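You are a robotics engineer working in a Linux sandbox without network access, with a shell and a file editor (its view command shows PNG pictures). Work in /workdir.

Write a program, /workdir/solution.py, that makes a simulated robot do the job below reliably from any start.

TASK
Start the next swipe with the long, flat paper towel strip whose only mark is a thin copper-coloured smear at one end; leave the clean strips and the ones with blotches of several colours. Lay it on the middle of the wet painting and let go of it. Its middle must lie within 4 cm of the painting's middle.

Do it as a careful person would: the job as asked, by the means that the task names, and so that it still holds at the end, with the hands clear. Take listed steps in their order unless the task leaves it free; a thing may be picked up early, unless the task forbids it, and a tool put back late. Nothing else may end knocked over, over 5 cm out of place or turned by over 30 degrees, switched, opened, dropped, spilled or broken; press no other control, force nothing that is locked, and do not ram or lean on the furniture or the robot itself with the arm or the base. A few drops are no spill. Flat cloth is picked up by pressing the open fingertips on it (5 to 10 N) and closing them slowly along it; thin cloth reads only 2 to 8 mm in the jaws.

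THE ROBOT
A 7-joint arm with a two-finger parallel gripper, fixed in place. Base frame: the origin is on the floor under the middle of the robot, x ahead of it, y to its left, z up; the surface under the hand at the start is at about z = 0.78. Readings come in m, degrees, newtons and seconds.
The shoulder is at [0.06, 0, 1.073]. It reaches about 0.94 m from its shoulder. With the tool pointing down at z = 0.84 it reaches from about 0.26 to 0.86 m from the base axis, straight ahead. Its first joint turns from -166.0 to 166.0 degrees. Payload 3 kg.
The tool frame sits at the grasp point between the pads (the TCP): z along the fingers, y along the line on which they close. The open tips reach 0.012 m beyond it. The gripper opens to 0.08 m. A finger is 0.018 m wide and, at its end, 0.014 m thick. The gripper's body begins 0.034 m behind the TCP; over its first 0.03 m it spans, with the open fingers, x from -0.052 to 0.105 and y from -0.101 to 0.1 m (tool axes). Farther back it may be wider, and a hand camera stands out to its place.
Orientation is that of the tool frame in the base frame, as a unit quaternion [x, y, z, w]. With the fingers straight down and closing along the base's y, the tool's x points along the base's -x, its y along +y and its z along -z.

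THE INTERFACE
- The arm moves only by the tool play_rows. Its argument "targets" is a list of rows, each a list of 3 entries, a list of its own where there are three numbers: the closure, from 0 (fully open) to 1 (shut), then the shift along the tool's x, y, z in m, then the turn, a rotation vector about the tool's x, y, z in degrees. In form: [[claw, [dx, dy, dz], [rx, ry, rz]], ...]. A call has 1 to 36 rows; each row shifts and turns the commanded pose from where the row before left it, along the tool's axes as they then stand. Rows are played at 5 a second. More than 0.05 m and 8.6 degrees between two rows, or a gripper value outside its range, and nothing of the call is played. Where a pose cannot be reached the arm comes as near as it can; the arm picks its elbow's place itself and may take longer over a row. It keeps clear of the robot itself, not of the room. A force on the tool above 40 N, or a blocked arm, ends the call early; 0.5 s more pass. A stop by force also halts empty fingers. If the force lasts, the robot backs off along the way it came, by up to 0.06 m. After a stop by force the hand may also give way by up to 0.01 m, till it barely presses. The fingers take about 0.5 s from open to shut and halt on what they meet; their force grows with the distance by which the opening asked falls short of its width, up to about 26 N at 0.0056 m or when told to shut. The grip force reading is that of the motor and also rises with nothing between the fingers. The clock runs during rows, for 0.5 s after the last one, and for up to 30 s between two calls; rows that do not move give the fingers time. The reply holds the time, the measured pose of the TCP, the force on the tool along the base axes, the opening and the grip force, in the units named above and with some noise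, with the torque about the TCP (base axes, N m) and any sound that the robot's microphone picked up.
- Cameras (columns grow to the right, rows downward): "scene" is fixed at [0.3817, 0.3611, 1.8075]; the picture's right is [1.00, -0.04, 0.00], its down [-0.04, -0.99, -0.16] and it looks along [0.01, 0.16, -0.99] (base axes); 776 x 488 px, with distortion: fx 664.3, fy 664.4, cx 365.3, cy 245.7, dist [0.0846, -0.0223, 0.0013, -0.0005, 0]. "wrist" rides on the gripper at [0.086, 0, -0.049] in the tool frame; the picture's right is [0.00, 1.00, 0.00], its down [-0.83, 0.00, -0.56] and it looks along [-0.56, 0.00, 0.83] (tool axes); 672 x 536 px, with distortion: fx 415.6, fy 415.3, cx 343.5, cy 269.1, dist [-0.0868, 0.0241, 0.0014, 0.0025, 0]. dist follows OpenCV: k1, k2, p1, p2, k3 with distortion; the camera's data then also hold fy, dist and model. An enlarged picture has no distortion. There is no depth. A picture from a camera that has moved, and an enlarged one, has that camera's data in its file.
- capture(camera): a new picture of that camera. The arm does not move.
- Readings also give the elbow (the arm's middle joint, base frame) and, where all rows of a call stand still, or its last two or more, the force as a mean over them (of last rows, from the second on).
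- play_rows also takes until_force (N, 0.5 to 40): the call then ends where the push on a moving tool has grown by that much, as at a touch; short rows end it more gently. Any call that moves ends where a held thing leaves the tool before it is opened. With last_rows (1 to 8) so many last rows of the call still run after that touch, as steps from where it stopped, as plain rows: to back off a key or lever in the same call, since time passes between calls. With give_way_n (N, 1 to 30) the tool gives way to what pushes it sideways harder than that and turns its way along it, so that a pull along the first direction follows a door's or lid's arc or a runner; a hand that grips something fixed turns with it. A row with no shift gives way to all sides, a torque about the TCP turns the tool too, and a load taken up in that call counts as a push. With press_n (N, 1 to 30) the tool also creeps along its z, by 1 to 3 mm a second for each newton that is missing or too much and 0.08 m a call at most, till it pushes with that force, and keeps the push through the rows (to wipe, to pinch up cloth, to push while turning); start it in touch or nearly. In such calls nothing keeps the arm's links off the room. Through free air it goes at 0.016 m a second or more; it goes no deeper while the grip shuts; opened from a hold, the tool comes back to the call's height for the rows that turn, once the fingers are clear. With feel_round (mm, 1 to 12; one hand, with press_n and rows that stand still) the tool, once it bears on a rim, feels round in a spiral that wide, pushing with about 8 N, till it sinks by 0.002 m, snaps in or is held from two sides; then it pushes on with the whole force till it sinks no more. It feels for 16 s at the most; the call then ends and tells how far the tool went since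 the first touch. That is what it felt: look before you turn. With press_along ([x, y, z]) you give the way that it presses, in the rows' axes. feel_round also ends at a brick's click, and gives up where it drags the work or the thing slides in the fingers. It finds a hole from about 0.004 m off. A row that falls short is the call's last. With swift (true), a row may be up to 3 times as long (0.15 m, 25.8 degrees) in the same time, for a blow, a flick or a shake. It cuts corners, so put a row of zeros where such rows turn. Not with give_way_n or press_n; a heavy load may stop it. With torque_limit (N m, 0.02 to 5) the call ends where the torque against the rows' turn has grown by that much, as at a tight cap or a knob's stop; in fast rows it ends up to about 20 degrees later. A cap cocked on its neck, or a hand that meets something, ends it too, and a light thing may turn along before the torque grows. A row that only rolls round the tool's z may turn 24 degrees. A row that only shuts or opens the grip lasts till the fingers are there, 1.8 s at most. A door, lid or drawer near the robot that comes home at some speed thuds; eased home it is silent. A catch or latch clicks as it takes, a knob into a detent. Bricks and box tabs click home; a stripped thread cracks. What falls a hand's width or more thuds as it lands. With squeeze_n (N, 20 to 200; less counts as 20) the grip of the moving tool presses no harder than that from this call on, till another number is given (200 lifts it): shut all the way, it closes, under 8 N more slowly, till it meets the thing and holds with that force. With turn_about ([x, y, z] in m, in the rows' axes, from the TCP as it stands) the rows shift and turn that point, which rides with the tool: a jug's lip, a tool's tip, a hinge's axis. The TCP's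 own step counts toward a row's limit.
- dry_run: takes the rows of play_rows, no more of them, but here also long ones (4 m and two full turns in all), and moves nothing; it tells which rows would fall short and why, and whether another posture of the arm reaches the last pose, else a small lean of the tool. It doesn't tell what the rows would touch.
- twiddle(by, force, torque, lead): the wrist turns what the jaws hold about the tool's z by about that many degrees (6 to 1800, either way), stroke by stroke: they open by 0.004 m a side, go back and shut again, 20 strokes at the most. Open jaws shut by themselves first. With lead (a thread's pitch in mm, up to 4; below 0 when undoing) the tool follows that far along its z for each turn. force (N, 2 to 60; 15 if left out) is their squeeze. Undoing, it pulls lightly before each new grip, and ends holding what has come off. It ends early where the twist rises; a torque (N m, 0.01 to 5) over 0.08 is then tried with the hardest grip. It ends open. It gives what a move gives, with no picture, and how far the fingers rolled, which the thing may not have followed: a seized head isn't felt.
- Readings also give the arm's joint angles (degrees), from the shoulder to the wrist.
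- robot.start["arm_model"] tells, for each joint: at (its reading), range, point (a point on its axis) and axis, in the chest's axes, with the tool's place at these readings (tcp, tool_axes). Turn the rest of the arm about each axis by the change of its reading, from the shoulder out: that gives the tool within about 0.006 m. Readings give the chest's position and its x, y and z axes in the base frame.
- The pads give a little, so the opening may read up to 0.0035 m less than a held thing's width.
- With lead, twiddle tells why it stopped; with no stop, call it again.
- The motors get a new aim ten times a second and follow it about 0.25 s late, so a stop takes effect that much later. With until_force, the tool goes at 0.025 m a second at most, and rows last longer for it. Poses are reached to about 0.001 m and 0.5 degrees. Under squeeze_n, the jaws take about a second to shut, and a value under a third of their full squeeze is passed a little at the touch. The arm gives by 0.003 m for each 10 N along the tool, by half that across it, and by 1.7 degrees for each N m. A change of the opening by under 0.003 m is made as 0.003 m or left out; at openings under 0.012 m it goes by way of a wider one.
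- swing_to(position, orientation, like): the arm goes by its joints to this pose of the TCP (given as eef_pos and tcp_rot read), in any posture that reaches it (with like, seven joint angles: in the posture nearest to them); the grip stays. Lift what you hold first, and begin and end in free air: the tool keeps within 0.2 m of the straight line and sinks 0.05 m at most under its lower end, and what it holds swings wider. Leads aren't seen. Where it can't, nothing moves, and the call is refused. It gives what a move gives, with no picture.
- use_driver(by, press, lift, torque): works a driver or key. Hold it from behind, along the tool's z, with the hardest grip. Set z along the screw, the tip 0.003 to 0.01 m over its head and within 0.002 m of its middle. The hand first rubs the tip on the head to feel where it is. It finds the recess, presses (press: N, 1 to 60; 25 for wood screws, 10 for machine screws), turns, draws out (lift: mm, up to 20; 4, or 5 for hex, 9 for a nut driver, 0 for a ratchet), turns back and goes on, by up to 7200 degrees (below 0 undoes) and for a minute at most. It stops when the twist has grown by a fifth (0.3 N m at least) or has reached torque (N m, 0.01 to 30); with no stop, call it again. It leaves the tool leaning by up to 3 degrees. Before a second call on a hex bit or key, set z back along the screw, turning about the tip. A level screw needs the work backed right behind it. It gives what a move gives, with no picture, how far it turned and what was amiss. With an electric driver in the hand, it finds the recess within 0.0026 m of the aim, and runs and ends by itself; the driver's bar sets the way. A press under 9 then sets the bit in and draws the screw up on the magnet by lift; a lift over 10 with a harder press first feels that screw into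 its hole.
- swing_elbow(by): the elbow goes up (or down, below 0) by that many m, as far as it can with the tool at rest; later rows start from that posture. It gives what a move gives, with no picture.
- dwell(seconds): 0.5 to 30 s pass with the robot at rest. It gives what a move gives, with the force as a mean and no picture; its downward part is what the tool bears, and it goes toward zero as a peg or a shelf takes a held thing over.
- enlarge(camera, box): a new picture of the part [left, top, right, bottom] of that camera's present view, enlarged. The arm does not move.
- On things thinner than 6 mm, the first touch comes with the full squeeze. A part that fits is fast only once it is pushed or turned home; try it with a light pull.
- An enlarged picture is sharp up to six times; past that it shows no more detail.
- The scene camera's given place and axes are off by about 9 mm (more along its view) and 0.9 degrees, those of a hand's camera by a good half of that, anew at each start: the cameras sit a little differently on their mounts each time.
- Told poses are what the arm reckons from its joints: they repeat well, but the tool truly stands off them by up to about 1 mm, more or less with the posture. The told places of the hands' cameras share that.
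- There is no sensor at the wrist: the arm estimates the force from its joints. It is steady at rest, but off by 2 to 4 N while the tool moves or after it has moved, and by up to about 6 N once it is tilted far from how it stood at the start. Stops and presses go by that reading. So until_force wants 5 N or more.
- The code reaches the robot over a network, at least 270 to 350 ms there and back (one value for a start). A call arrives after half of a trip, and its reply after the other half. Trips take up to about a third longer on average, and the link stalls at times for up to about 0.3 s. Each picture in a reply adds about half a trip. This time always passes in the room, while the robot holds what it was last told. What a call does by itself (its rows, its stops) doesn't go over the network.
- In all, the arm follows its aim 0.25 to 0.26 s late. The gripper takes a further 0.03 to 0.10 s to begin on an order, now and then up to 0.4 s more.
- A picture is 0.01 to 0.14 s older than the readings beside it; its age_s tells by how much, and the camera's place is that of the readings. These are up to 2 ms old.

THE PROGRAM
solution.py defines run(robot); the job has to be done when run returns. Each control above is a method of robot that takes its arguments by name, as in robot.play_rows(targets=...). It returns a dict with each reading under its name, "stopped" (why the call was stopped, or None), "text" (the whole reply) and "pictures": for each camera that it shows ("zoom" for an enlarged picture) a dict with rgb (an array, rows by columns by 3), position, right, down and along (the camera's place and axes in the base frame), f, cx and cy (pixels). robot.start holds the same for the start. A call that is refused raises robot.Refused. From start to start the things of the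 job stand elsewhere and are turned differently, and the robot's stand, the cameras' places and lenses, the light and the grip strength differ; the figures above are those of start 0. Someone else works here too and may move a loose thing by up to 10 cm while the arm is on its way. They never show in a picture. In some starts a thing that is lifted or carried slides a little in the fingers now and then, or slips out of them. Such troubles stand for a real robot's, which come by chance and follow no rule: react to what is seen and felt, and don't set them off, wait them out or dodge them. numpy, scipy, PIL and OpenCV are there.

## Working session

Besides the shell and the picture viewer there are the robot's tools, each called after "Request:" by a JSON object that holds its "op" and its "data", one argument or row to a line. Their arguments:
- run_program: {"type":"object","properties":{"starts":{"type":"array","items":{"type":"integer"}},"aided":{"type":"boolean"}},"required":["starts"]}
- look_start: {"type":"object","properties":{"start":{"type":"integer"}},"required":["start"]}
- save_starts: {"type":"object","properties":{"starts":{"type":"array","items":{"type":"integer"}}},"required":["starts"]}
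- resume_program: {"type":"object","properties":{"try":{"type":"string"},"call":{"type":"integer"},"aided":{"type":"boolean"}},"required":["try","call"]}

Start 0 reads:
clock: 0.0
eef_pos: [0.461, 0.149, 0.9673]
tcp_rot: [0.0, 1.0, 0.0, 0.001]
force: [0.0, 0.0, 0.0]
wrist_torque: [0.0, 0.0, 0.0]
opening: 0.08
grip_force: 0.0
joint angles: [19.8, -11.6, 0.5, 148.6, 0.1, 42.8, 20.2]
elbow: [0.076, 0.0069, 1.3989]
chest position: [0.0001, 0.0001, 1.0729]
chest axes: [[1.0, 0.0, 0.0], [0.0, 1.0, 0.0], [0.0, 0.0, 1.0]]
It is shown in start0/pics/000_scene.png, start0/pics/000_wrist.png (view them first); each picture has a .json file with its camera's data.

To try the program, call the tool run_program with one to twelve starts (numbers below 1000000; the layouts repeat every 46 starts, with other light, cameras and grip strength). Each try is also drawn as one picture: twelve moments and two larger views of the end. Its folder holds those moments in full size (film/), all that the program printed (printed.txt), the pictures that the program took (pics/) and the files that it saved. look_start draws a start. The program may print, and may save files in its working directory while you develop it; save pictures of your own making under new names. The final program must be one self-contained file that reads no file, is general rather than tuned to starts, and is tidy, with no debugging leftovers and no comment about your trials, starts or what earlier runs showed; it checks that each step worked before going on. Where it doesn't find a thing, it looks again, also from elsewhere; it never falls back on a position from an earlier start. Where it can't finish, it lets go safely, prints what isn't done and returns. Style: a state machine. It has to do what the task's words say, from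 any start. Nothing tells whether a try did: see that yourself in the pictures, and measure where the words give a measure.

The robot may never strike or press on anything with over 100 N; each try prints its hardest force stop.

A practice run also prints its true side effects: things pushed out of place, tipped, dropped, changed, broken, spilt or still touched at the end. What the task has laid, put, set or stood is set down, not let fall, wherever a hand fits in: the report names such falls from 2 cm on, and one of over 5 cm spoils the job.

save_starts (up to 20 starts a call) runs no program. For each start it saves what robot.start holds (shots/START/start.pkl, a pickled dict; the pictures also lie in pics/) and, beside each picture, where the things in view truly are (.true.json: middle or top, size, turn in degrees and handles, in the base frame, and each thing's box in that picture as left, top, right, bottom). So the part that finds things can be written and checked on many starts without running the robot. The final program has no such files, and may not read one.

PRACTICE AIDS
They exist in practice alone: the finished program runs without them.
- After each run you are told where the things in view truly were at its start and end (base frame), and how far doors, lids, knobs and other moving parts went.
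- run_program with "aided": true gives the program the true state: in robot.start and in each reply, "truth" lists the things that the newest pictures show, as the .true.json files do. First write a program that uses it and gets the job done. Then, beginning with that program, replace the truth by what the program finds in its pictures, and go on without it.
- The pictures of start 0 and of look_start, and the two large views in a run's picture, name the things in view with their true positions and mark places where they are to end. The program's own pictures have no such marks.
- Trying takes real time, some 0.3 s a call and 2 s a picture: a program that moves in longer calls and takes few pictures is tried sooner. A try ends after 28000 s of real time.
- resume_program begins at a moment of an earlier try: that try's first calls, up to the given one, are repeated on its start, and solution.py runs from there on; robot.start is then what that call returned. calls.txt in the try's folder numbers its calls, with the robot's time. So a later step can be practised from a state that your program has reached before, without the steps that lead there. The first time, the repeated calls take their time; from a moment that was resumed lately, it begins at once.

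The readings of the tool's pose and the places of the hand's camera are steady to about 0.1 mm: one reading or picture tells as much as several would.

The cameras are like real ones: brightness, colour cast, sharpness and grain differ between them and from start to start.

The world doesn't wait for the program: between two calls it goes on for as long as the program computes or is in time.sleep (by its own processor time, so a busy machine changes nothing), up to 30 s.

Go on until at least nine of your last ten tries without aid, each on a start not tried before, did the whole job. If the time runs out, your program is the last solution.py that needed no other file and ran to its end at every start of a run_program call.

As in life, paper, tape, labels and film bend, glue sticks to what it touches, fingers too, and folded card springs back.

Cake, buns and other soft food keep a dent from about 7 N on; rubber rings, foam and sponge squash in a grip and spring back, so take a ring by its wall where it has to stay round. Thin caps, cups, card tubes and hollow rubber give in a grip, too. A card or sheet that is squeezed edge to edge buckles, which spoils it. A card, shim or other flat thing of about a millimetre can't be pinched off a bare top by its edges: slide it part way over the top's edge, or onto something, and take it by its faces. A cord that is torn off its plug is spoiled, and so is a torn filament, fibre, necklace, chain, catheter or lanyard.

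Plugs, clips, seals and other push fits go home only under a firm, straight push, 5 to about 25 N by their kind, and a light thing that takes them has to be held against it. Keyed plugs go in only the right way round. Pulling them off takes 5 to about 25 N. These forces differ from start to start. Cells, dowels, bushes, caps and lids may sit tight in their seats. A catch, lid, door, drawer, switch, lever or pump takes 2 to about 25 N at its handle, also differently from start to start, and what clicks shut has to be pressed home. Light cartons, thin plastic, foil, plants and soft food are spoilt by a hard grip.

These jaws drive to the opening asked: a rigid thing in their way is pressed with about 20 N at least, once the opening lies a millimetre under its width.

```bash
cd /workdir; ls -laR . | head -50; cat start0/pics/*.json
```

```text
.:
total 16
drwxr-xr-x  4 agent agent 4096 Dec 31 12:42 .
drwxr-xr-x 22 root  root  4096 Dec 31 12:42 ..
drwxr-xr-x  2 agent agent 4096 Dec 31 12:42 pics
drwxr-xr-x  3 agent agent 4096 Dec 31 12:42 start0

./pics:
total 8
drwxr-xr-x 2 agent agent 4096 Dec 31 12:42 .
drwxr-xr-x 4 agent agent 4096 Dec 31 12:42 ..

./start0:
total 12
drwxr-xr-x 3 agent agent 4096 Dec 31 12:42 .
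drwxr-xr-x 4 agent agent 4096 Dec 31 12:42 ..
drwxr-xr-x 2 agent agent 4096 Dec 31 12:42 pics

./start0/pics:
total 1084
drwxr-xr-x 2 agent agent   4096 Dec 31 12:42 .
drwxr-xr-x 3 agent agent   4096 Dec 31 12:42 ..
-rw-r--r-- 1 agent agent    276 Jan  1  1970 000_scene.json
-rw-r--r-- 1 agent agent 619917 Jan  1  1970 000_scene.png
-rw-r--r-- 1 agent agent    272 Jan  1  1970 000_wrist.json
-rw-r--r-- 1 agent agent 468584 Jan  1  1970 000_wrist.png
{"position": [0.3817, 0.3611, 1.8075], "right": [0.9994, -0.036, 0.0], "down": [-0.0355, -0.9868, -0.1582], "along": [0.0057, 0.1581, -0.9874], "f": 664.3, "cx": 365.3, "cy": 245.7, "fy": 664.4, "dist": [0.0846, -0.0223, 0.0013, -0.0005, 0], "model": "radial", "age_s": 0.045}{"position": [0.3746, 0.1487, 1.0169], "right": [0.0007, 1.0, -0.0], "down": [0.8267, -0.0005, 0.5628], "along": [0.5628, -0.0005, -0.8267], "f": 415.6, "cx": 343.5, "cy": 269.1, "fy": 415.3, "dist": [-0.0868, 0.0241, 0.0014, 0.0025, 0], "model": "radial", "age_s": 0.045}
```

View /workdir/start0/pics/000_scene.png

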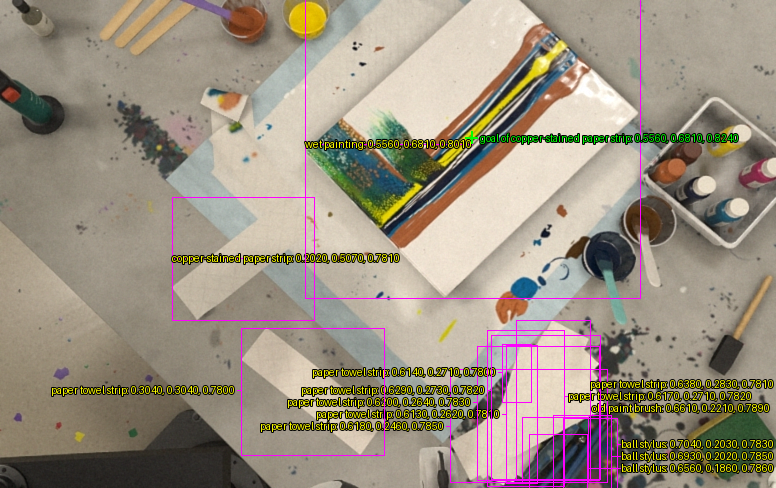

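View /workdir/start0/pics/000_wrist.png

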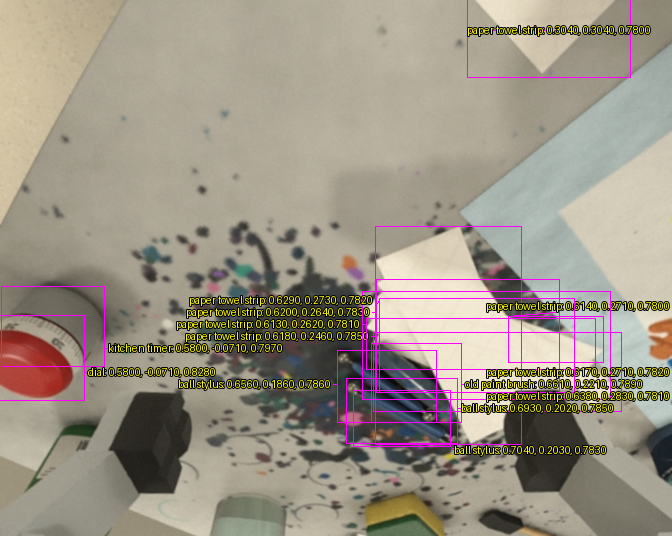

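Request:
{"op": "save_starts", "data": {
  "starts": [0,1,2,3,4,5,6,7,8,9,10,11,12,13,14,15,16,17,18,19]
}}

```text
shots/0: start.pkl, pics/000_scene.true.json, pics/000_wrist.true.json
shots/1: start.pkl, pics/000_scene.true.json, pics/000_wrist.true.json
shots/2: start.pkl, pics/000_scene.true.json, pics/000_wrist.true.json
shots/3: start.pkl, pics/000_scene.true.json, pics/000_wrist.true.json
shots/4: start.pkl, pics/000_scene.true.json, pics/000_wrist.true.json
shots/5: start.pkl, pics/000_scene.true.json, pics/000_wrist.true.json
shots/6: start.pkl, pics/000_scene.true.json, pics/000_wrist.true.json
shots/7: start.pkl, pics/000_scene.true.json, pics/000_wrist.true.json
shots/8: start.pkl, pics/000_scene.true.json, pics/000_wrist.true.json
shots/9: start.pkl, pics/000_scene.true.json, pics/000_wrist.true.json
shots/10: start.pkl, pics/000_scene.true.json, pics/000_wrist.true.json
shots/11: start.pkl, pics/000_scene.true.json, pics/000_wrist.true.json
shots/12: start.pkl, pics/000_scene.true.json, pics/000_wrist.true.json
shots/13: start.pkl, pics/000_scene.true.json, pics/000_wrist.true.json
shots/14: start.pkl, pics/000_scene.true.json, pics/000_wrist.true.json
shots/15: start.pkl, pics/000_scene.true.json, pics/000_wrist.true.json
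shots/16: start.pkl, pics/000_scene.true.json, pics/000_wrist.true.json
shots/17: start.pkl, pics/000_scene.true.json, pics/000_wrist.true.json
shots/18: start.pkl, pics/000_scene.true.json, pics/000_wrist.true.json
shots/19: start.pkl, pics/000_scene.true.json, pics/000_wrist.true.json
```

```bash
cd /workdir; ls -R shots | head -30; cat shots/0/pics/*scene*.true.json; nproc; python -c "import cv2,scipy,numpy;print(cv2.__version__,scipy.__version__,numpy.__version__)"; pip list 2>/dev/null
```

```text
shots:
0
1
10
11
12
13
14
15
16
17
18
19
2
3
4
5
6
7
8
9

shots/0:
pics
start.pkl

shots/0/pics:
000_scene.json
000_scene.png
000_scene.true.json
{"time_s": 0.0, "things": [{"name": "copper-stained paper strip", "centre": [0.202, 0.507, 0.781], "corners": [[0.133, 0.413, 0.787], [0.312, 0.548, 0.782], [0.272, 0.601, 0.782], [0.093, 0.465, 0.78]], "top_z": 0.787, "own_corners": [[0.312, 0.548, 0.782], [0.272, 0.601, 0.782], [0.093, 0.465, 0.78], [0.133, 0.413, 0.787]], "lies_open": 1.0, "box": [172, 197, 314, 320]}, {"name": "wet painting", "centre": [0.556, 0.681, 0.801], "size": [0.406, 0.305, 0.04], "yaw": 41.0, "tilt": 0, "foot_top_z": [0.781, 0.821], "box": [305, -11, 640, 298]}, {"name": "paper towel strip", "centre": [0.618, 0.246, 0.785], "corners": [[0.53, 0.17, 0.78], [0.732, 0.268, 0.791], [0.707, 0.321, 0.783], [0.504, 0.224, 0.78]], "top_z": 0.794, "own_corners": [[0.732, 0.268, 0.791], [0.707, 0.321, 0.783], [0.504, 0.224, 0.78], [0.53, 0.17, 0.78]], "lies_open": 1.0, "box": [450, 369, 607, 482]}, {"name": "paper towel strip", "centre": [0.613, 0.262, 0.781], "corners": [[0.54, 0.195, 0.78], [0.592, 0.165, 0.78], [0.686, 0.33, 0.781], [0.634, 0.36, 0.782]], "top_z": 0.782, "own_corners": [[0.686, 0.33, 0.781], [0.634, 0.36, 0.782], [0.54, 0.195, 0.78], [0.592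, 0.165, 0.78]], "lies_open": 1.0, "box": [506, 345, 537, 483]}, {"name": "old paint brush", "centre": [0.661, 0.221, 0.789], "size": [0.146, 0.017, 0.017], "yaw": 42.0, "tilt": 0, "foot_top_z": [0.78, 0.797], "box": [522, 417, 588, 482]}, {"name": "paper towel strip", "centre": [0.62, 0.264, 0.783], "corners": [[0.549, 0.171, 0.782], [0.727, 0.308, 0.78], [0.691, 0.356, 0.783], [0.512, 0.219, 0.78]], "top_z": 0.784, "own_corners": [[0.727, 0.308, 0.78], [0.691, 0.356, 0.783], [0.512, 0.219, 0.78], [0.549, 0.171, 0.782]], "lies_open": 1.0, "box": [477, 346, 599, 480]}, {"name": "ball stylus", "centre": [0.656, 0.186, 0.786], "size": [0.118, 0.012, 0.012], "yaw": 46.0, "tilt": 1, "foot_top_z": [0.779, 0.792], "box": [529, 434, 587, 501]}, {"name": "paper towel strip", "centre": [0.614, 0.271, 0.78], "corners": [[0.555, 0.204, 0.78], [0.61, 0.181, 0.78], [0.674, 0.339, 0.78], [0.618, 0.361, 0.782]], "top_z": 0.782, "own_corners": [[0.674, 0.339, 0.78], [0.618, 0.361, 0.782], [0.555, 0.204, 0.78], [0.61, 0.181, 0.78]], "lies_open": 1.0, "box": [502, 344, 531, 402]}, {"name": "paper towel strip", "centre": [0.617, 0.271, 0.782], "corners": [[0.528, 0.196, 0.78], [0.578, 0.162, 0.78], [0.705, 0.347, 0.781], [0.656, 0.381, 0.781]], "top_z": 0.783, "own_corners": [[0.705, 0.347, 0.781], [0.656, 0.381, 0.781], [0.528, 0.196, 0.78], [0.578, 0.162, 0.78]], "lies_open": 1.0, "box": [487, 330, 564, 486]}, {"name": "paper towel strip", "centre": [0.629, 0.273, 0.782], "corners": [[0.527, 0.217, 0.781], [0.569, 0.173, 0.782], [0.731, 0.329, 0.78], [0.689, 0.373, 0.781]], "top_z": 0.783, "own_corners": [[0.731, 0.329, 0.78], [0.689, 0.373, 0.781], [0.527, 0.217, 0.781], [0.569, 0.173, 0.782]], "lies_open": 1.0, "box": [491, 335, 600, 479]}, {"name": "dial", "centre": [0.58, -0.071, 0.828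], "moves": "turns", "axis": [0.0, 0.0, -1.0], "pivot": [0.58, -0.071, 0.819], "now": 0.0, "shut_open": [0.0, 355.0]}, {"name": "paper towel strip", "centre": [0.304, 0.304, 0.78], "corners": [[0.198, 0.352, 0.78], [0.372, 0.21, 0.78], [0.41, 0.256, 0.78], [0.236, 0.399, 0.78]], "top_z": 0.78, "own_corners": [[0.372, 0.21, 0.78], [0.41, 0.256, 0.78], [0.236, 0.399, 0.78], [0.198, 0.352, 0.78]], "lies_open": 1.0, "box": [241, 328, 384, 455]}, {"name": "paper towel strip", "centre": [0.638, 0.283, 0.781], "corners": [[0.556, 0.2, 0.781], [0.608, 0.17, 0.781], [0.719, 0.366, 0.78], [0.667, 0.396, 0.782]], "top_z": 0.782, "own_corners": [[0.719, 0.366, 0.78], [0.667, 0.396, 0.782], [0.556, 0.2, 0.781], [0.608, 0.17, 0.781]], "lies_open": 1.0, "box": [516, 320, 590, 479]}, {"name": "ball stylus", "centre": [0.693, 0.202, 0.785], "size": [0.135, 0.012, 0.012], "yaw": 50.0, "tilt": 32, "foot_top_z": [0.776, 0.794], "box": [553, 415, 611, 495]}, {"name": "kitchen timer", "centre": [0.58, -0.071, 0.797], "size": [0.062, 0.062, 0.034], "yaw": 150.0, "tilt": 0, "foot_top_z": [0.78, 0.814]}, {"name": "ball stylus", "centre": [0.704, 0.203, 0.783], "size": [0.124, 0.007, 0.008], "yaw": 49.0, "tilt": 30, "foot_top_z": [0.778, 0.788], "box": [563, 418, 617, 490]}]}2
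4.12.0 1.16.1 2.3.5
```

```bash
cd /workdir; python -c "
import pickle,json,numpy as np,cv2
d=pickle.load(open('shots/0/start.pkl','rb'))
for k,v in d.items():
    if k!='pictures': print(k,v)
for k,v in d['pictures'].items(): print(k,{a:(b if a!='rgb' else b.shape) for a,b in v.items()})
for s in range(20):
    d=pickle.load(open(f'shots/{s}/start.pkl','rb'))
    t=json.load(open(f'shots/{s}/pics/000_scene.true.json'))['things']
    print(s,d['eef_pos'],d['pictures']['scene']['position'],d['pictures']['scene']['along'],d['pictures']['scene']['f'],d['pictures']['scene']['rgb'].shape)
    for x in t:
        if x['name'].startswith(('copper','wet')): print('   ',{k:x[k] for k in x if k in('name','centre','size','yaw','own_corners','top_z','foot_top_z')})
for g in range(0,20,4):
    ims=[pickle.load(open(f'shots/{s}/start.pkl','rb'))['pictures']['scene']['rgb'] for s in range(g,g+4)]
    ims=[cv2.resize(i,(776,488)) for i in ims]
    cv2.imwrite(f'pics/m{g}.png',np.vstack([np.hstack(ims[:2]),np.hstack(ims[2:])])[:,:,::-1])
"
```

```text
stopped None
text clock: 0.0
eef_pos: [0.461, 0.149, 0.9673]
tcp_rot: [0.0, 1.0, 0.0, 0.001]
force: [0.0, 0.0, 0.0]
wrist_torque: [0.0, 0.0, 0.0]
opening: 0.08
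grip_force: 0.0
joint angles: [19.8, -11.6, 0.5, 148.6, 0.1, 42.8, 20.2]
elbow: [0.076, 0.0069, 1.3989]
chest position: [0.0001, 0.0001, 1.0729]
chest axes: [[1.0, 0.0, 0.0], [0.0, 1.0, 0.0], [0.0, 0.0, 1.0]]
clock 0.0
eef_pos [0.461, 0.149, 0.9673]
tcp_rot [0.0, 1.0, 0.0, 0.001]
force [0.0, 0.0, 0.0]
wrist_torque [0.0, 0.0, 0.0]
opening 0.08
grip_force 0.0
joint angles [19.8, -11.6, 0.5, 148.6, 0.1, 42.8, 20.2]
elbow [0.076, 0.0069, 1.3989]
chest position [0.0001, 0.0001, 1.0729]
chest axes [[1.0, 0.0, 0.0], [0.0, 1.0, 0.0], [0.0, 0.0, 1.0]]
arm_model {'at': [19.82, -11.56, 0.54, 148.63, 0.14, 42.84, 20.25], 'range': [[-164.0, 164.0], [-99.0, 99.0], [-164.0, 164.0], [6.0, 174.0], [-164.0, 164.0], [-33.0, 179.0], [-209.0, 119.0]], 'point': [[0.06, 0.0, 0.0], [0.06, 0.0, 0.0], [0.0004, -0.0215, 0.3096], [0.0762, 0.0067, 0.3261], [0.3782, 0.1182, 0.1011], [0.3782, 0.1182, 0.1011], [0.4609, 0.1487, -0.0057]], 'axis': [[0.0, 0.0, 1.0], [-0.3391, 0.9408, 0.0], [-0.1885, -0.0679, 0.9797], [-0.3478, 0.9376, -0.0019], [0.6391, 0.2356, -0.7322], [-0.3462, 0.9382, -0.0003], [0.0015, 0.0003, -1.0]], 'slides': [False, False, False, False, False, False, False], 'tcp': [0.4611, 0.1488, -0.1057], 'tool_axes': [[-1.0, -0.0001, -0.0015], [-0.0001, 1.0, 0.0003], [0.0015, 0.0003, -1.0]]}
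scene {'position': array([0.3817, 0.3611, 1.8075]), 'right': array([ 0.9994, -0.036 ,  0.    ]), 'down': array([-0.0355, -0.9868, -0.1582]), 'along': array([ 0.0057,  0.1581, -0.9874]), 'f': 664.3, 'cx': 365.3, 'cy': 245.7, 'fy': 664.4, 'dist': array([ 0.0846, -0.0223,  0.0013, -0.0005,  0.    ]), 'model': 'radial', 'age_s': 0.045, 'rgb': (488, 776, 3)}
wrist {'position': array([0.3746, 0.1487, 1.0169]), 'right': array([ 7.e-04,  1.e+00, -0.e+00]), 'down': array([ 8.267e-01, -5.000e-04,  5.628e-01]), 'along': array([ 5.628e-01, -5.000e-04, -8.267e-01]), 'f': 415.6, 'cx': 343.5, 'cy': 269.1, 'fy': 415.3, 'dist': array([-0.0868,  0.0241,  0.0014,  0.0025,  0.    ]), 'model': 'radial', 'age_s': 0.045, 'rgb': (536, 672, 3)}
0 [0.461, 0.149, 0.9673] [0.3817 0.3611 1.8075] [ 0.0057  0.1581 -0.9874] 664.3 (488, 776, 3)
    {'name': 'copper-stained paper strip', 'centre': [0.202, 0.507, 0.781], 'top_z': 0.787, 'own_corners': [[0.312, 0.548, 0.782], [0.272, 0.601, 0.782], [0.093, 0.465, 0.78], [0.133, 0.413, 0.787]]}
    {'name': 'wet painting', 'centre': [0.556, 0.681, 0.801], 'size': [0.406, 0.305, 0.04], 'yaw': 41.0, 'foot_top_z': [0.781, 0.821]}
1 [0.1336, 0.4341, 1.0539] [0.4822 0.8088 1.7827] [-0.0112 -0.3772 -0.926 ] 664.3 (488, 776, 3)
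    {'name': 'copper-stained paper strip', 'centre': [0.273, 0.436, 0.781], 'top_z': 0.787, 'own_corners': [[0.382, 0.477, 0.782], [0.343, 0.53, 0.782], [0.164, 0.394, 0.78], [0.204, 0.342, 0.787]]}
    {'name': 'wet painting', 'centre': [0.597, 0.651, 0.801], 'size': [0.406, 0.305, 0.04], 'yaw': 42.0, 'foot_top_z': [0.781, 0.821]}
2 [0.2173, -0.3704, 1.0496] [ 0.4364 -0.2954  1.8271] [ 0.1262 -0.0221 -0.9918] 542.8 (488, 776, 3)
    {'name': 'copper-stained paper strip', 'centre': [0.542, -0.096, 0.781], 'top_z': 0.787, 'own_corners': [[0.584, -0.206, 0.782], [0.636, -0.166, 0.782], [0.5, 0.013, 0.78], [0.449, -0.027, 0.787]]}
    {'name': 'wet painting', 'centre': [0.789, -0.496, 0.801], 'size': [0.406, 0.305, 0.04], 'yaw': 133.0, 'foot_top_z': [0.78, 0.821]}
3 [0.2608, 0.4091, 0.9869] [0.3288 0.4795 1.8205] [ 0.1194  0.1527 -0.981 ] 664.3 (488, 776, 3)
    {'name': 'copper-stained paper strip', 'centre': [0.202, 0.507, 0.781], 'top_z': 0.787, 'own_corners': [[0.312, 0.548, 0.782], [0.272, 0.601, 0.782], [0.093, 0.465, 0.78], [0.133, 0.413, 0.787]]}
    {'name': 'wet painting', 'centre': [0.523, 0.727, 0.801], 'size': [0.406, 0.305, 0.04], 'yaw': 44.0, 'foot_top_z': [0.781, 0.821]}
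4 [0.4152, 0.0397, 0.9902] [0.5512 0.6606 1.8305] [-0.0371 -0.2362 -0.971 ] 644.1 (488, 776, 3)
    {'name': 'copper-stained paper strip', 'centre': [0.273, 0.436, 0.781], 'top_z': 0.787, 'own_corners': [[0.382, 0.477, 0.782], [0.343, 0.53, 0.782], [0.164, 0.394, 0.78], [0.204, 0.342, 0.787]]}
    {'name': 'wet painting', 'centre': [0.677, 0.621, 0.801], 'size': [0.406, 0.305, 0.04], 'yaw': 36.0, 'foot_top_z': [0.78, 0.821]}
5 [-0.0086, 0.4677, 0.9949] [0.3907 0.7831 1.8333] [ 0.0166 -0.3826 -0.9238] 664.3 (488, 776, 3)
    {'name': 'copper-stained paper strip', 'centre': [0.238, 0.401, 0.781], 'top_z': 0.787, 'own_corners': [[0.347, 0.442, 0.782], [0.307, 0.495, 0.782], [0.128, 0.359, 0.78], [0.169, 0.307, 0.787]]}
    {'name': 'wet painting', 'centre': [0.581, 0.594, 0.801], 'size': [0.406, 0.305, 0.04], 'yaw': 37.0, 'foot_top_z': [0.781, 0.821]}
6 [0.3615, 0.4137, 1.0423] [0.5553 0.7249 1.8069] [-0.1075 -0.2536 -0.9613] 504.5 (488, 776, 3)
    {'name': 'copper-stained paper strip', 'centre': [0.202, 0.507, 0.781], 'top_z': 0.787, 'own_corners': [[0.312, 0.548, 0.782], [0.272, 0.601, 0.782], [0.093, 0.465, 0.78], [0.133, 0.413, 0.787]]}
    {'name': 'wet painting', 'centre': [0.576, 0.66, 0.801], 'size': [0.406, 0.305, 0.04], 'yaw': 53.0, 'foot_top_z': [0.781, 0.821]}
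7 [0.4689, 0.3007, 1.0555] [0.613  0.0279 1.887 ] [ 0.0372  0.0721 -0.9967] 626.7 (488, 776, 3)
    {'name': 'copper-stained paper strip', 'centre': [0.451, 0.216, 0.781], 'top_z': 0.787, 'own_corners': [[0.558, 0.167, 0.782], [0.567, 0.233, 0.782], [0.344, 0.263, 0.78], [0.336, 0.198, 0.787]]}
    {'name': 'wet painting', 'centre': [0.931, 0.089, 0.801], 'size': [0.406, 0.305, 0.04], 'yaw': 8.0, 'foot_top_z': [0.78, 0.821]}
8 [-0.0796, 0.4302, 1.0059] [0.3665 0.3726 1.857 ] [ 0.0252  0.0771 -0.9967] 525.9 (488, 776, 3)
    {'name': 'copper-stained paper strip', 'centre': [0.202, 0.436, 0.781], 'top_z': 0.782, 'own_corners': [[0.312, 0.477, 0.782], [0.272, 0.53, 0.782], [0.092, 0.394, 0.78], [0.132, 0.342, 0.78]]}
    {'name': 'wet painting', 'centre': [0.563, 0.687, 0.801], 'size': [0.406, 0.305, 0.04], 'yaw': -132.0, 'foot_top_z': [0.78, 0.821]}
9 [0.432, 0.2212, 1.012] [0.782  0.5544 1.7353] [-0.3368 -0.1354 -0.9318] 386.3 (488, 776, 3)
    {'name': 'copper-stained paper strip', 'centre': [0.202, 0.507, 0.781], 'top_z': 0.787, 'own_corners': [[0.312, 0.548, 0.782], [0.272, 0.601, 0.782], [0.093, 0.465, 0.78], [0.133, 0.413, 0.787]]}
    {'name': 'wet painting', 'centre': [0.559, 0.622, 0.801], 'size': [0.406, 0.305, 0.04], 'yaw': -131.0, 'foot_top_z': [0.781, 0.821]}
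10 [0.4536, -0.1719, 1.0545] [0.9874 0.2776 2.1182] [-0.2631 -0.24   -0.9344] 664.3 (488, 776, 3)
    {'name': 'copper-stained paper strip', 'centre': [0.501, 0.166, 0.781], 'top_z': 0.787, 'own_corners': [[0.608, 0.117, 0.782], [0.617, 0.183, 0.782], [0.394, 0.213, 0.78], [0.386, 0.148, 0.787]]}
    {'name': 'wet painting', 'centre': [0.908, 0.009, 0.801], 'size': [0.406, 0.305, 0.04], 'yaw': -178.0, 'foot_top_z': [0.78, 0.821]}
11 [0.3362, -0.2794, 0.9825] [ 0.9601 -0.0975  1.8091] [-0.2694  0.1358 -0.9534] 361.2 (488, 776, 3)
    {'name': 'copper-stained paper strip', 'centre': [0.451, 0.115, 0.781], 'top_z': 0.787, 'own_corners': [[0.558, 0.067, 0.782], [0.567, 0.133, 0.782], [0.344, 0.163, 0.78], [0.336, 0.098, 0.787]]}
    {'name': 'wet painting', 'centre': [0.893, 0.011, 0.801], 'size': [0.406, 0.305, 0.04], 'yaw': 170.0, 'foot_top_z': [0.78, 0.821]}
12 [0.4934, 0.051, 1.059] [0.5885 0.3584 1.8439] [-0.0977  0.0684 -0.9929] 664.3 (488, 776, 3)
    {'name': 'copper-stained paper strip', 'centre': [0.308, 0.401, 0.781], 'top_z': 0.782, 'own_corners': [[0.418, 0.442, 0.782], [0.378, 0.495, 0.782], [0.199, 0.359, 0.78], [0.238, 0.306, 0.78]]}
    {'name': 'wet painting', 'centre': [0.681, 0.624, 0.801], 'size': [0.406, 0.305, 0.04], 'yaw': -135.0, 'foot_top_z': [0.78, 0.821]}
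13 [0.4569, 0.163, 0.9653] [ 0.874  -0.2395  1.8042] [-0.1872  0.2367 -0.9534] 437.2 (488, 776, 3)
    {'name': 'copper-stained paper strip', 'centre': [0.501, 0.166, 0.781], 'top_z': 0.787, 'own_corners': [[0.608, 0.117, 0.782], [0.617, 0.183, 0.782], [0.394, 0.213, 0.78], [0.386, 0.148, 0.787]]}
    {'name': 'wet painting', 'centre': [0.905, 0.015, 0.801], 'size': [0.406, 0.305, 0.04], 'yaw': 170.0, 'foot_top_z': [0.78, 0.822]}
14 [0.1726, 0.4321, 0.9978] [0.6984 0.8001 1.7509] [-0.2592 -0.1483 -0.9544] 453.8 (488, 776, 3)
    {'name': 'copper-stained paper strip', 'centre': [0.238, 0.542, 0.781], 'top_z': 0.787, 'own_corners': [[0.347, 0.584, 0.782], [0.307, 0.636, 0.782], [0.128, 0.5, 0.78], [0.169, 0.449, 0.787]]}
    {'name': 'wet painting', 'centre': [0.56, 0.748, 0.801], 'size': [0.406, 0.305, 0.04], 'yaw': -135.0, 'foot_top_z': [0.781, 0.821]}
15 [0.3762, 0.3064, 1.005] [0.5505 0.588  1.8163] [-0.1646 -0.0454 -0.9853] 377.7 (488, 776, 3)
    {'name': 'copper-stained paper strip', 'centre': [0.202, 0.507, 0.781], 'top_z': 0.787, 'own_corners': [[0.312, 0.548, 0.782], [0.272, 0.601, 0.782], [0.093, 0.465, 0.78], [0.133, 0.413, 0.787]]}
    {'name': 'wet painting', 'centre': [0.566, 0.661, 0.801], 'size': [0.406, 0.305, 0.04], 'yaw': -131.0, 'foot_top_z': [0.781, 0.821]}
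16 [0.0218, 0.461, 0.9954] [0.5109 0.5994 1.8426] [-0.0692 -0.2121 -0.9748] 567.5 (488, 776, 3)
    {'name': 'copper-stained paper strip', 'centre': [0.238, 0.401, 0.781], 'top_z': 0.787, 'own_corners': [[0.347, 0.442, 0.782], [0.307, 0.495, 0.782], [0.128, 0.359, 0.78], [0.169, 0.307, 0.787]]}
    {'name': 'wet painting', 'centre': [0.588, 0.571, 0.801], 'size': [0.406, 0.305, 0.04], 'yaw': 46.0, 'foot_top_z': [0.781, 0.821]}
17 [0.3633, 0.3235, 1.0249] [0.4173 0.3836 1.854 ] [ 0.0241  0.0827 -0.9963] 570.0 (488, 776, 3)
    {'name': 'copper-stained paper strip', 'centre': [0.238, 0.471, 0.781], 'top_z': 0.787, 'own_corners': [[0.347, 0.513, 0.782], [0.307, 0.565, 0.782], [0.128, 0.429, 0.78], [0.169, 0.378, 0.787]]}
    {'name': 'wet painting', 'centre': [0.61, 0.686, 0.801], 'size': [0.406, 0.305, 0.04], 'yaw': -123.0, 'foot_top_z': [0.78, 0.822]}
18 [0.4794, 0.1828, 1.0644] [0.3382 0.2684 1.7882] [ 0.077   0.2051 -0.9757] 555.3 (488, 776, 3)
    {'name': 'copper-stained paper strip', 'centre': [0.238, 0.471, 0.781], 'top_z': 0.787, 'own_corners': [[0.347, 0.513, 0.782], [0.307, 0.565, 0.782], [0.128, 0.429, 0.78], [0.169, 0.378, 0.787]]}
    {'name': 'wet painting', 'centre': [0.585, 0.651, 0.801], 'size': [0.406, 0.305, 0.04], 'yaw': 52.0, 'foot_top_z': [0.781, 0.821]}
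19 [0.2879, 0.3463, 1.0059] [0.6678 0.7161 1.7792] [-0.2321 -0.2168 -0.9482] 395.0 (488, 776, 3)
    {'name': 'copper-stained paper strip', 'centre': [0.238, 0.471, 0.781], 'top_z': 0.787, 'own_corners': [[0.347, 0.513, 0.782], [0.307, 0.565, 0.782], [0.128, 0.429, 0.78], [0.169, 0.378, 0.787]]}
    {'name': 'wet painting', 'centre': [0.592, 0.66, 0.801], 'size': [0.406, 0.305, 0.04], 'yaw': 43.0, 'foot_top_z': [0.781, 0.821]}
```

View /workdir/pics/m0.png

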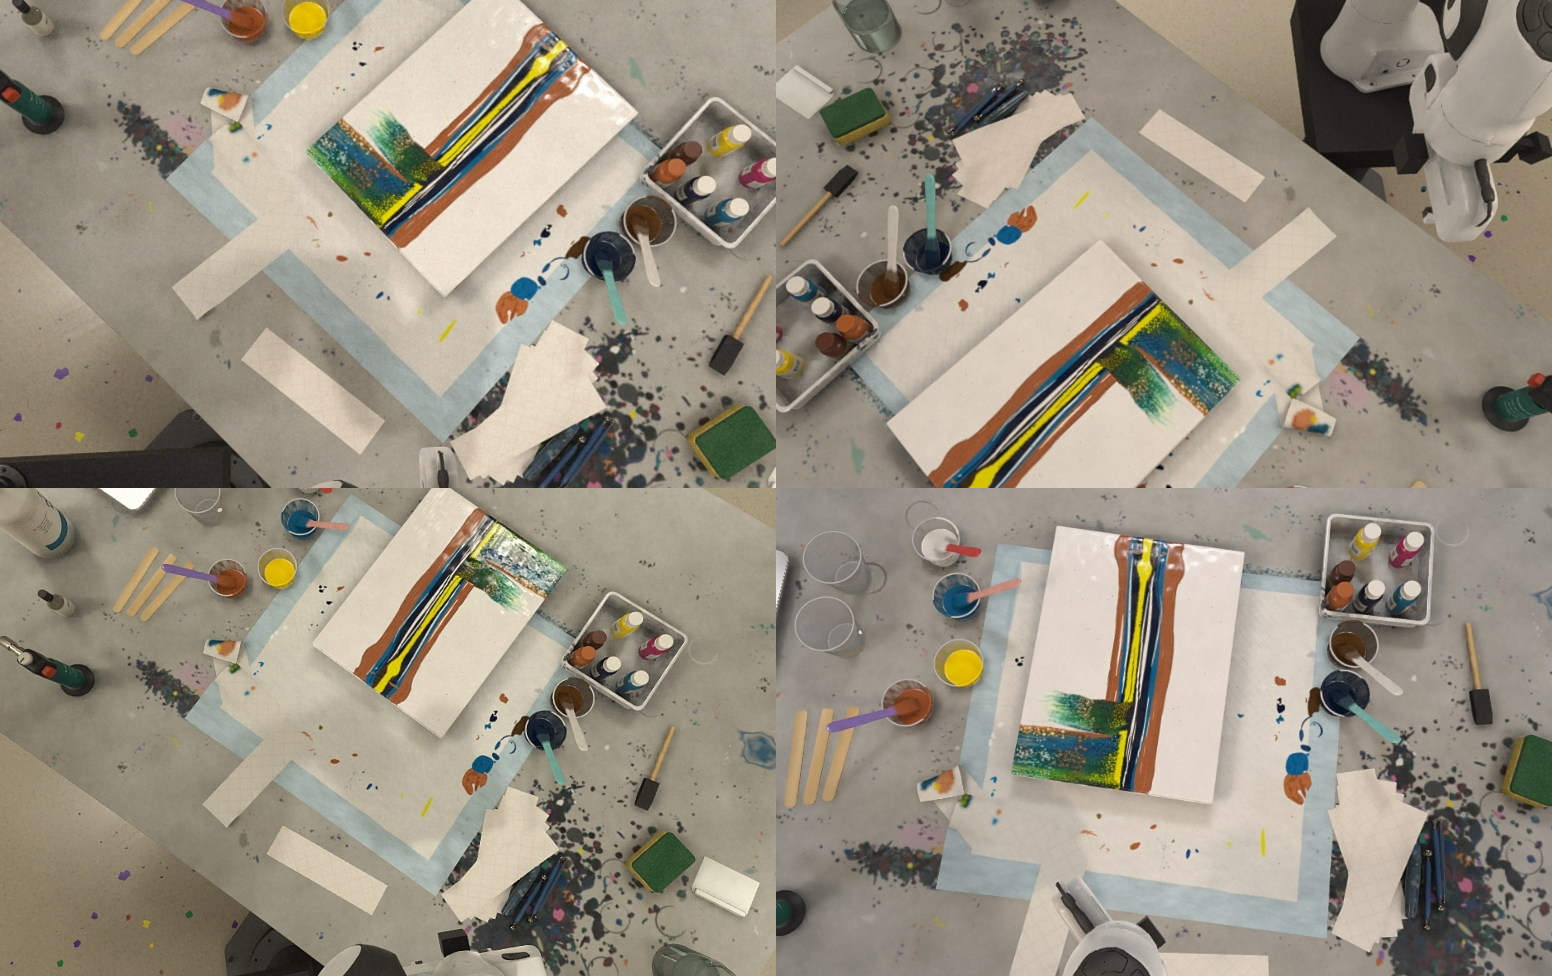

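View /workdir/pics/m4.png

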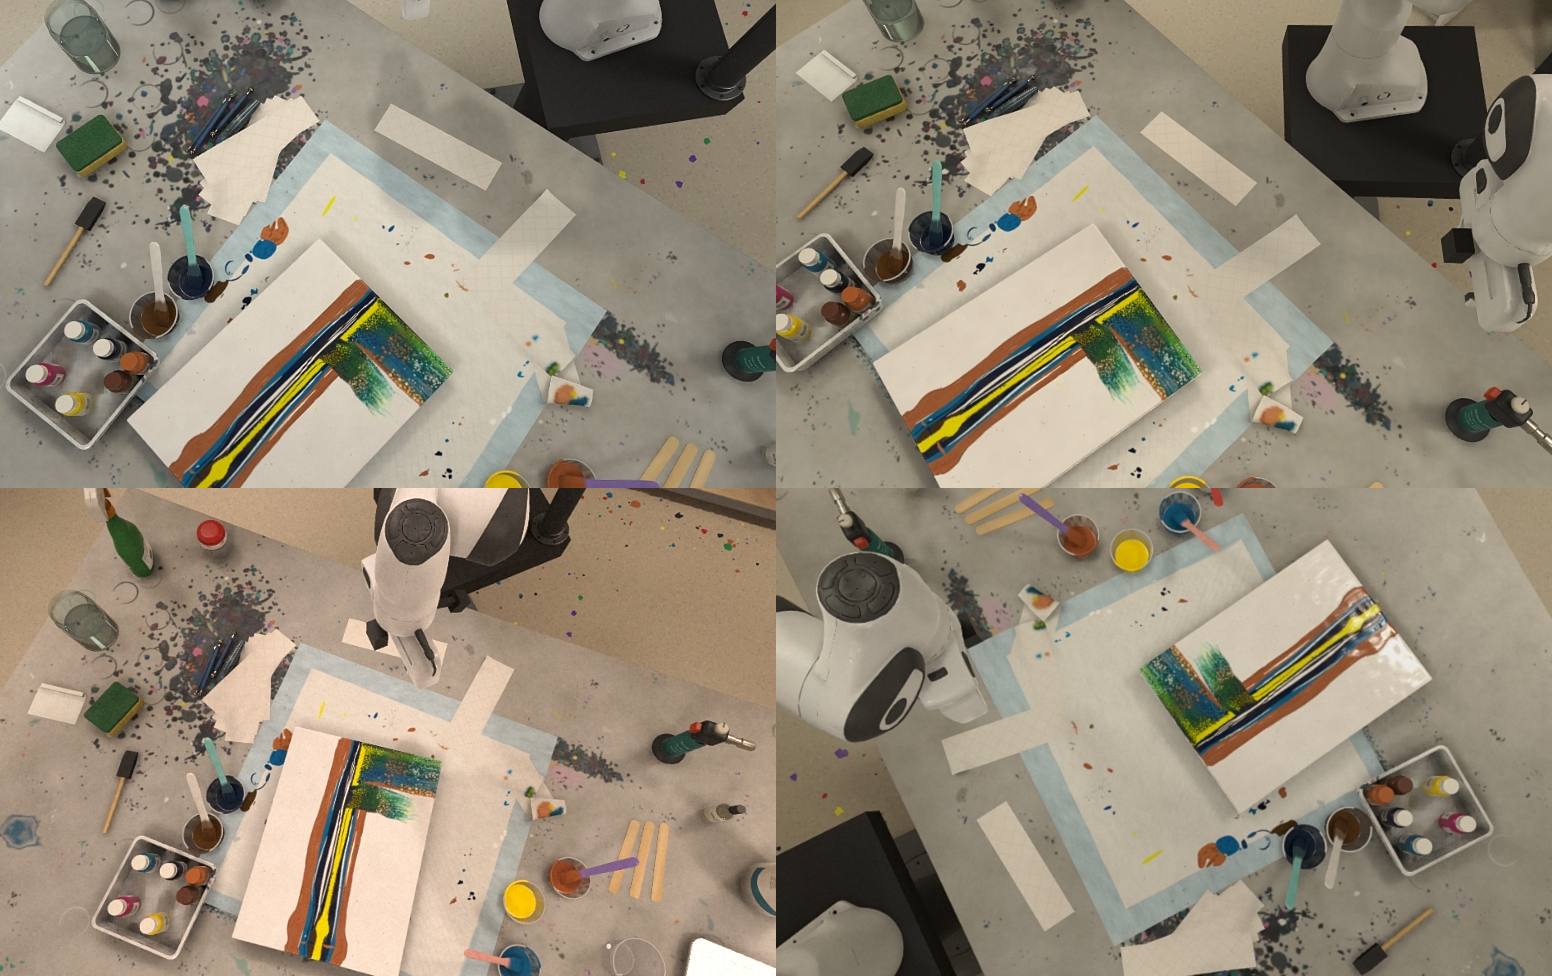

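Request:
{"op": "save_starts", "data": {
  "starts": [20,21,22,23,24,25,26,27,28,29,30,31,32,33]
}}

```text
shots/20: start.pkl, pics/000_scene.true.json, pics/000_wrist.true.json
shots/21: start.pkl, pics/000_scene.true.json, pics/000_wrist.true.json
shots/22: start.pkl, pics/000_scene.true.json, pics/000_wrist.true.json
shots/23: start.pkl, pics/000_scene.true.json, pics/000_wrist.true.json
shots/24: start.pkl, pics/000_scene.true.json, pics/000_wrist.true.json
shots/25: start.pkl, pics/000_scene.true.json, pics/000_wrist.true.json
shots/26: start.pkl, pics/000_scene.true.json, pics/000_wrist.true.json
shots/27: start.pkl, pics/000_scene.true.json, pics/000_wrist.true.json
shots/28: start.pkl, pics/000_scene.true.json, pics/000_wrist.true.json
shots/29: start.pkl, pics/000_scene.true.json, pics/000_wrist.true.json
shots/30: start.pkl, pics/000_scene.true.json, pics/000_wrist.true.json
shots/31: start.pkl, pics/000_scene.true.json, pics/000_wrist.true.json
shots/32: start.pkl, pics/000_scene.true.json, pics/000_wrist.true.json
shots/33: start.pkl, pics/000_scene.true.json, pics/000_wrist.true.json
```

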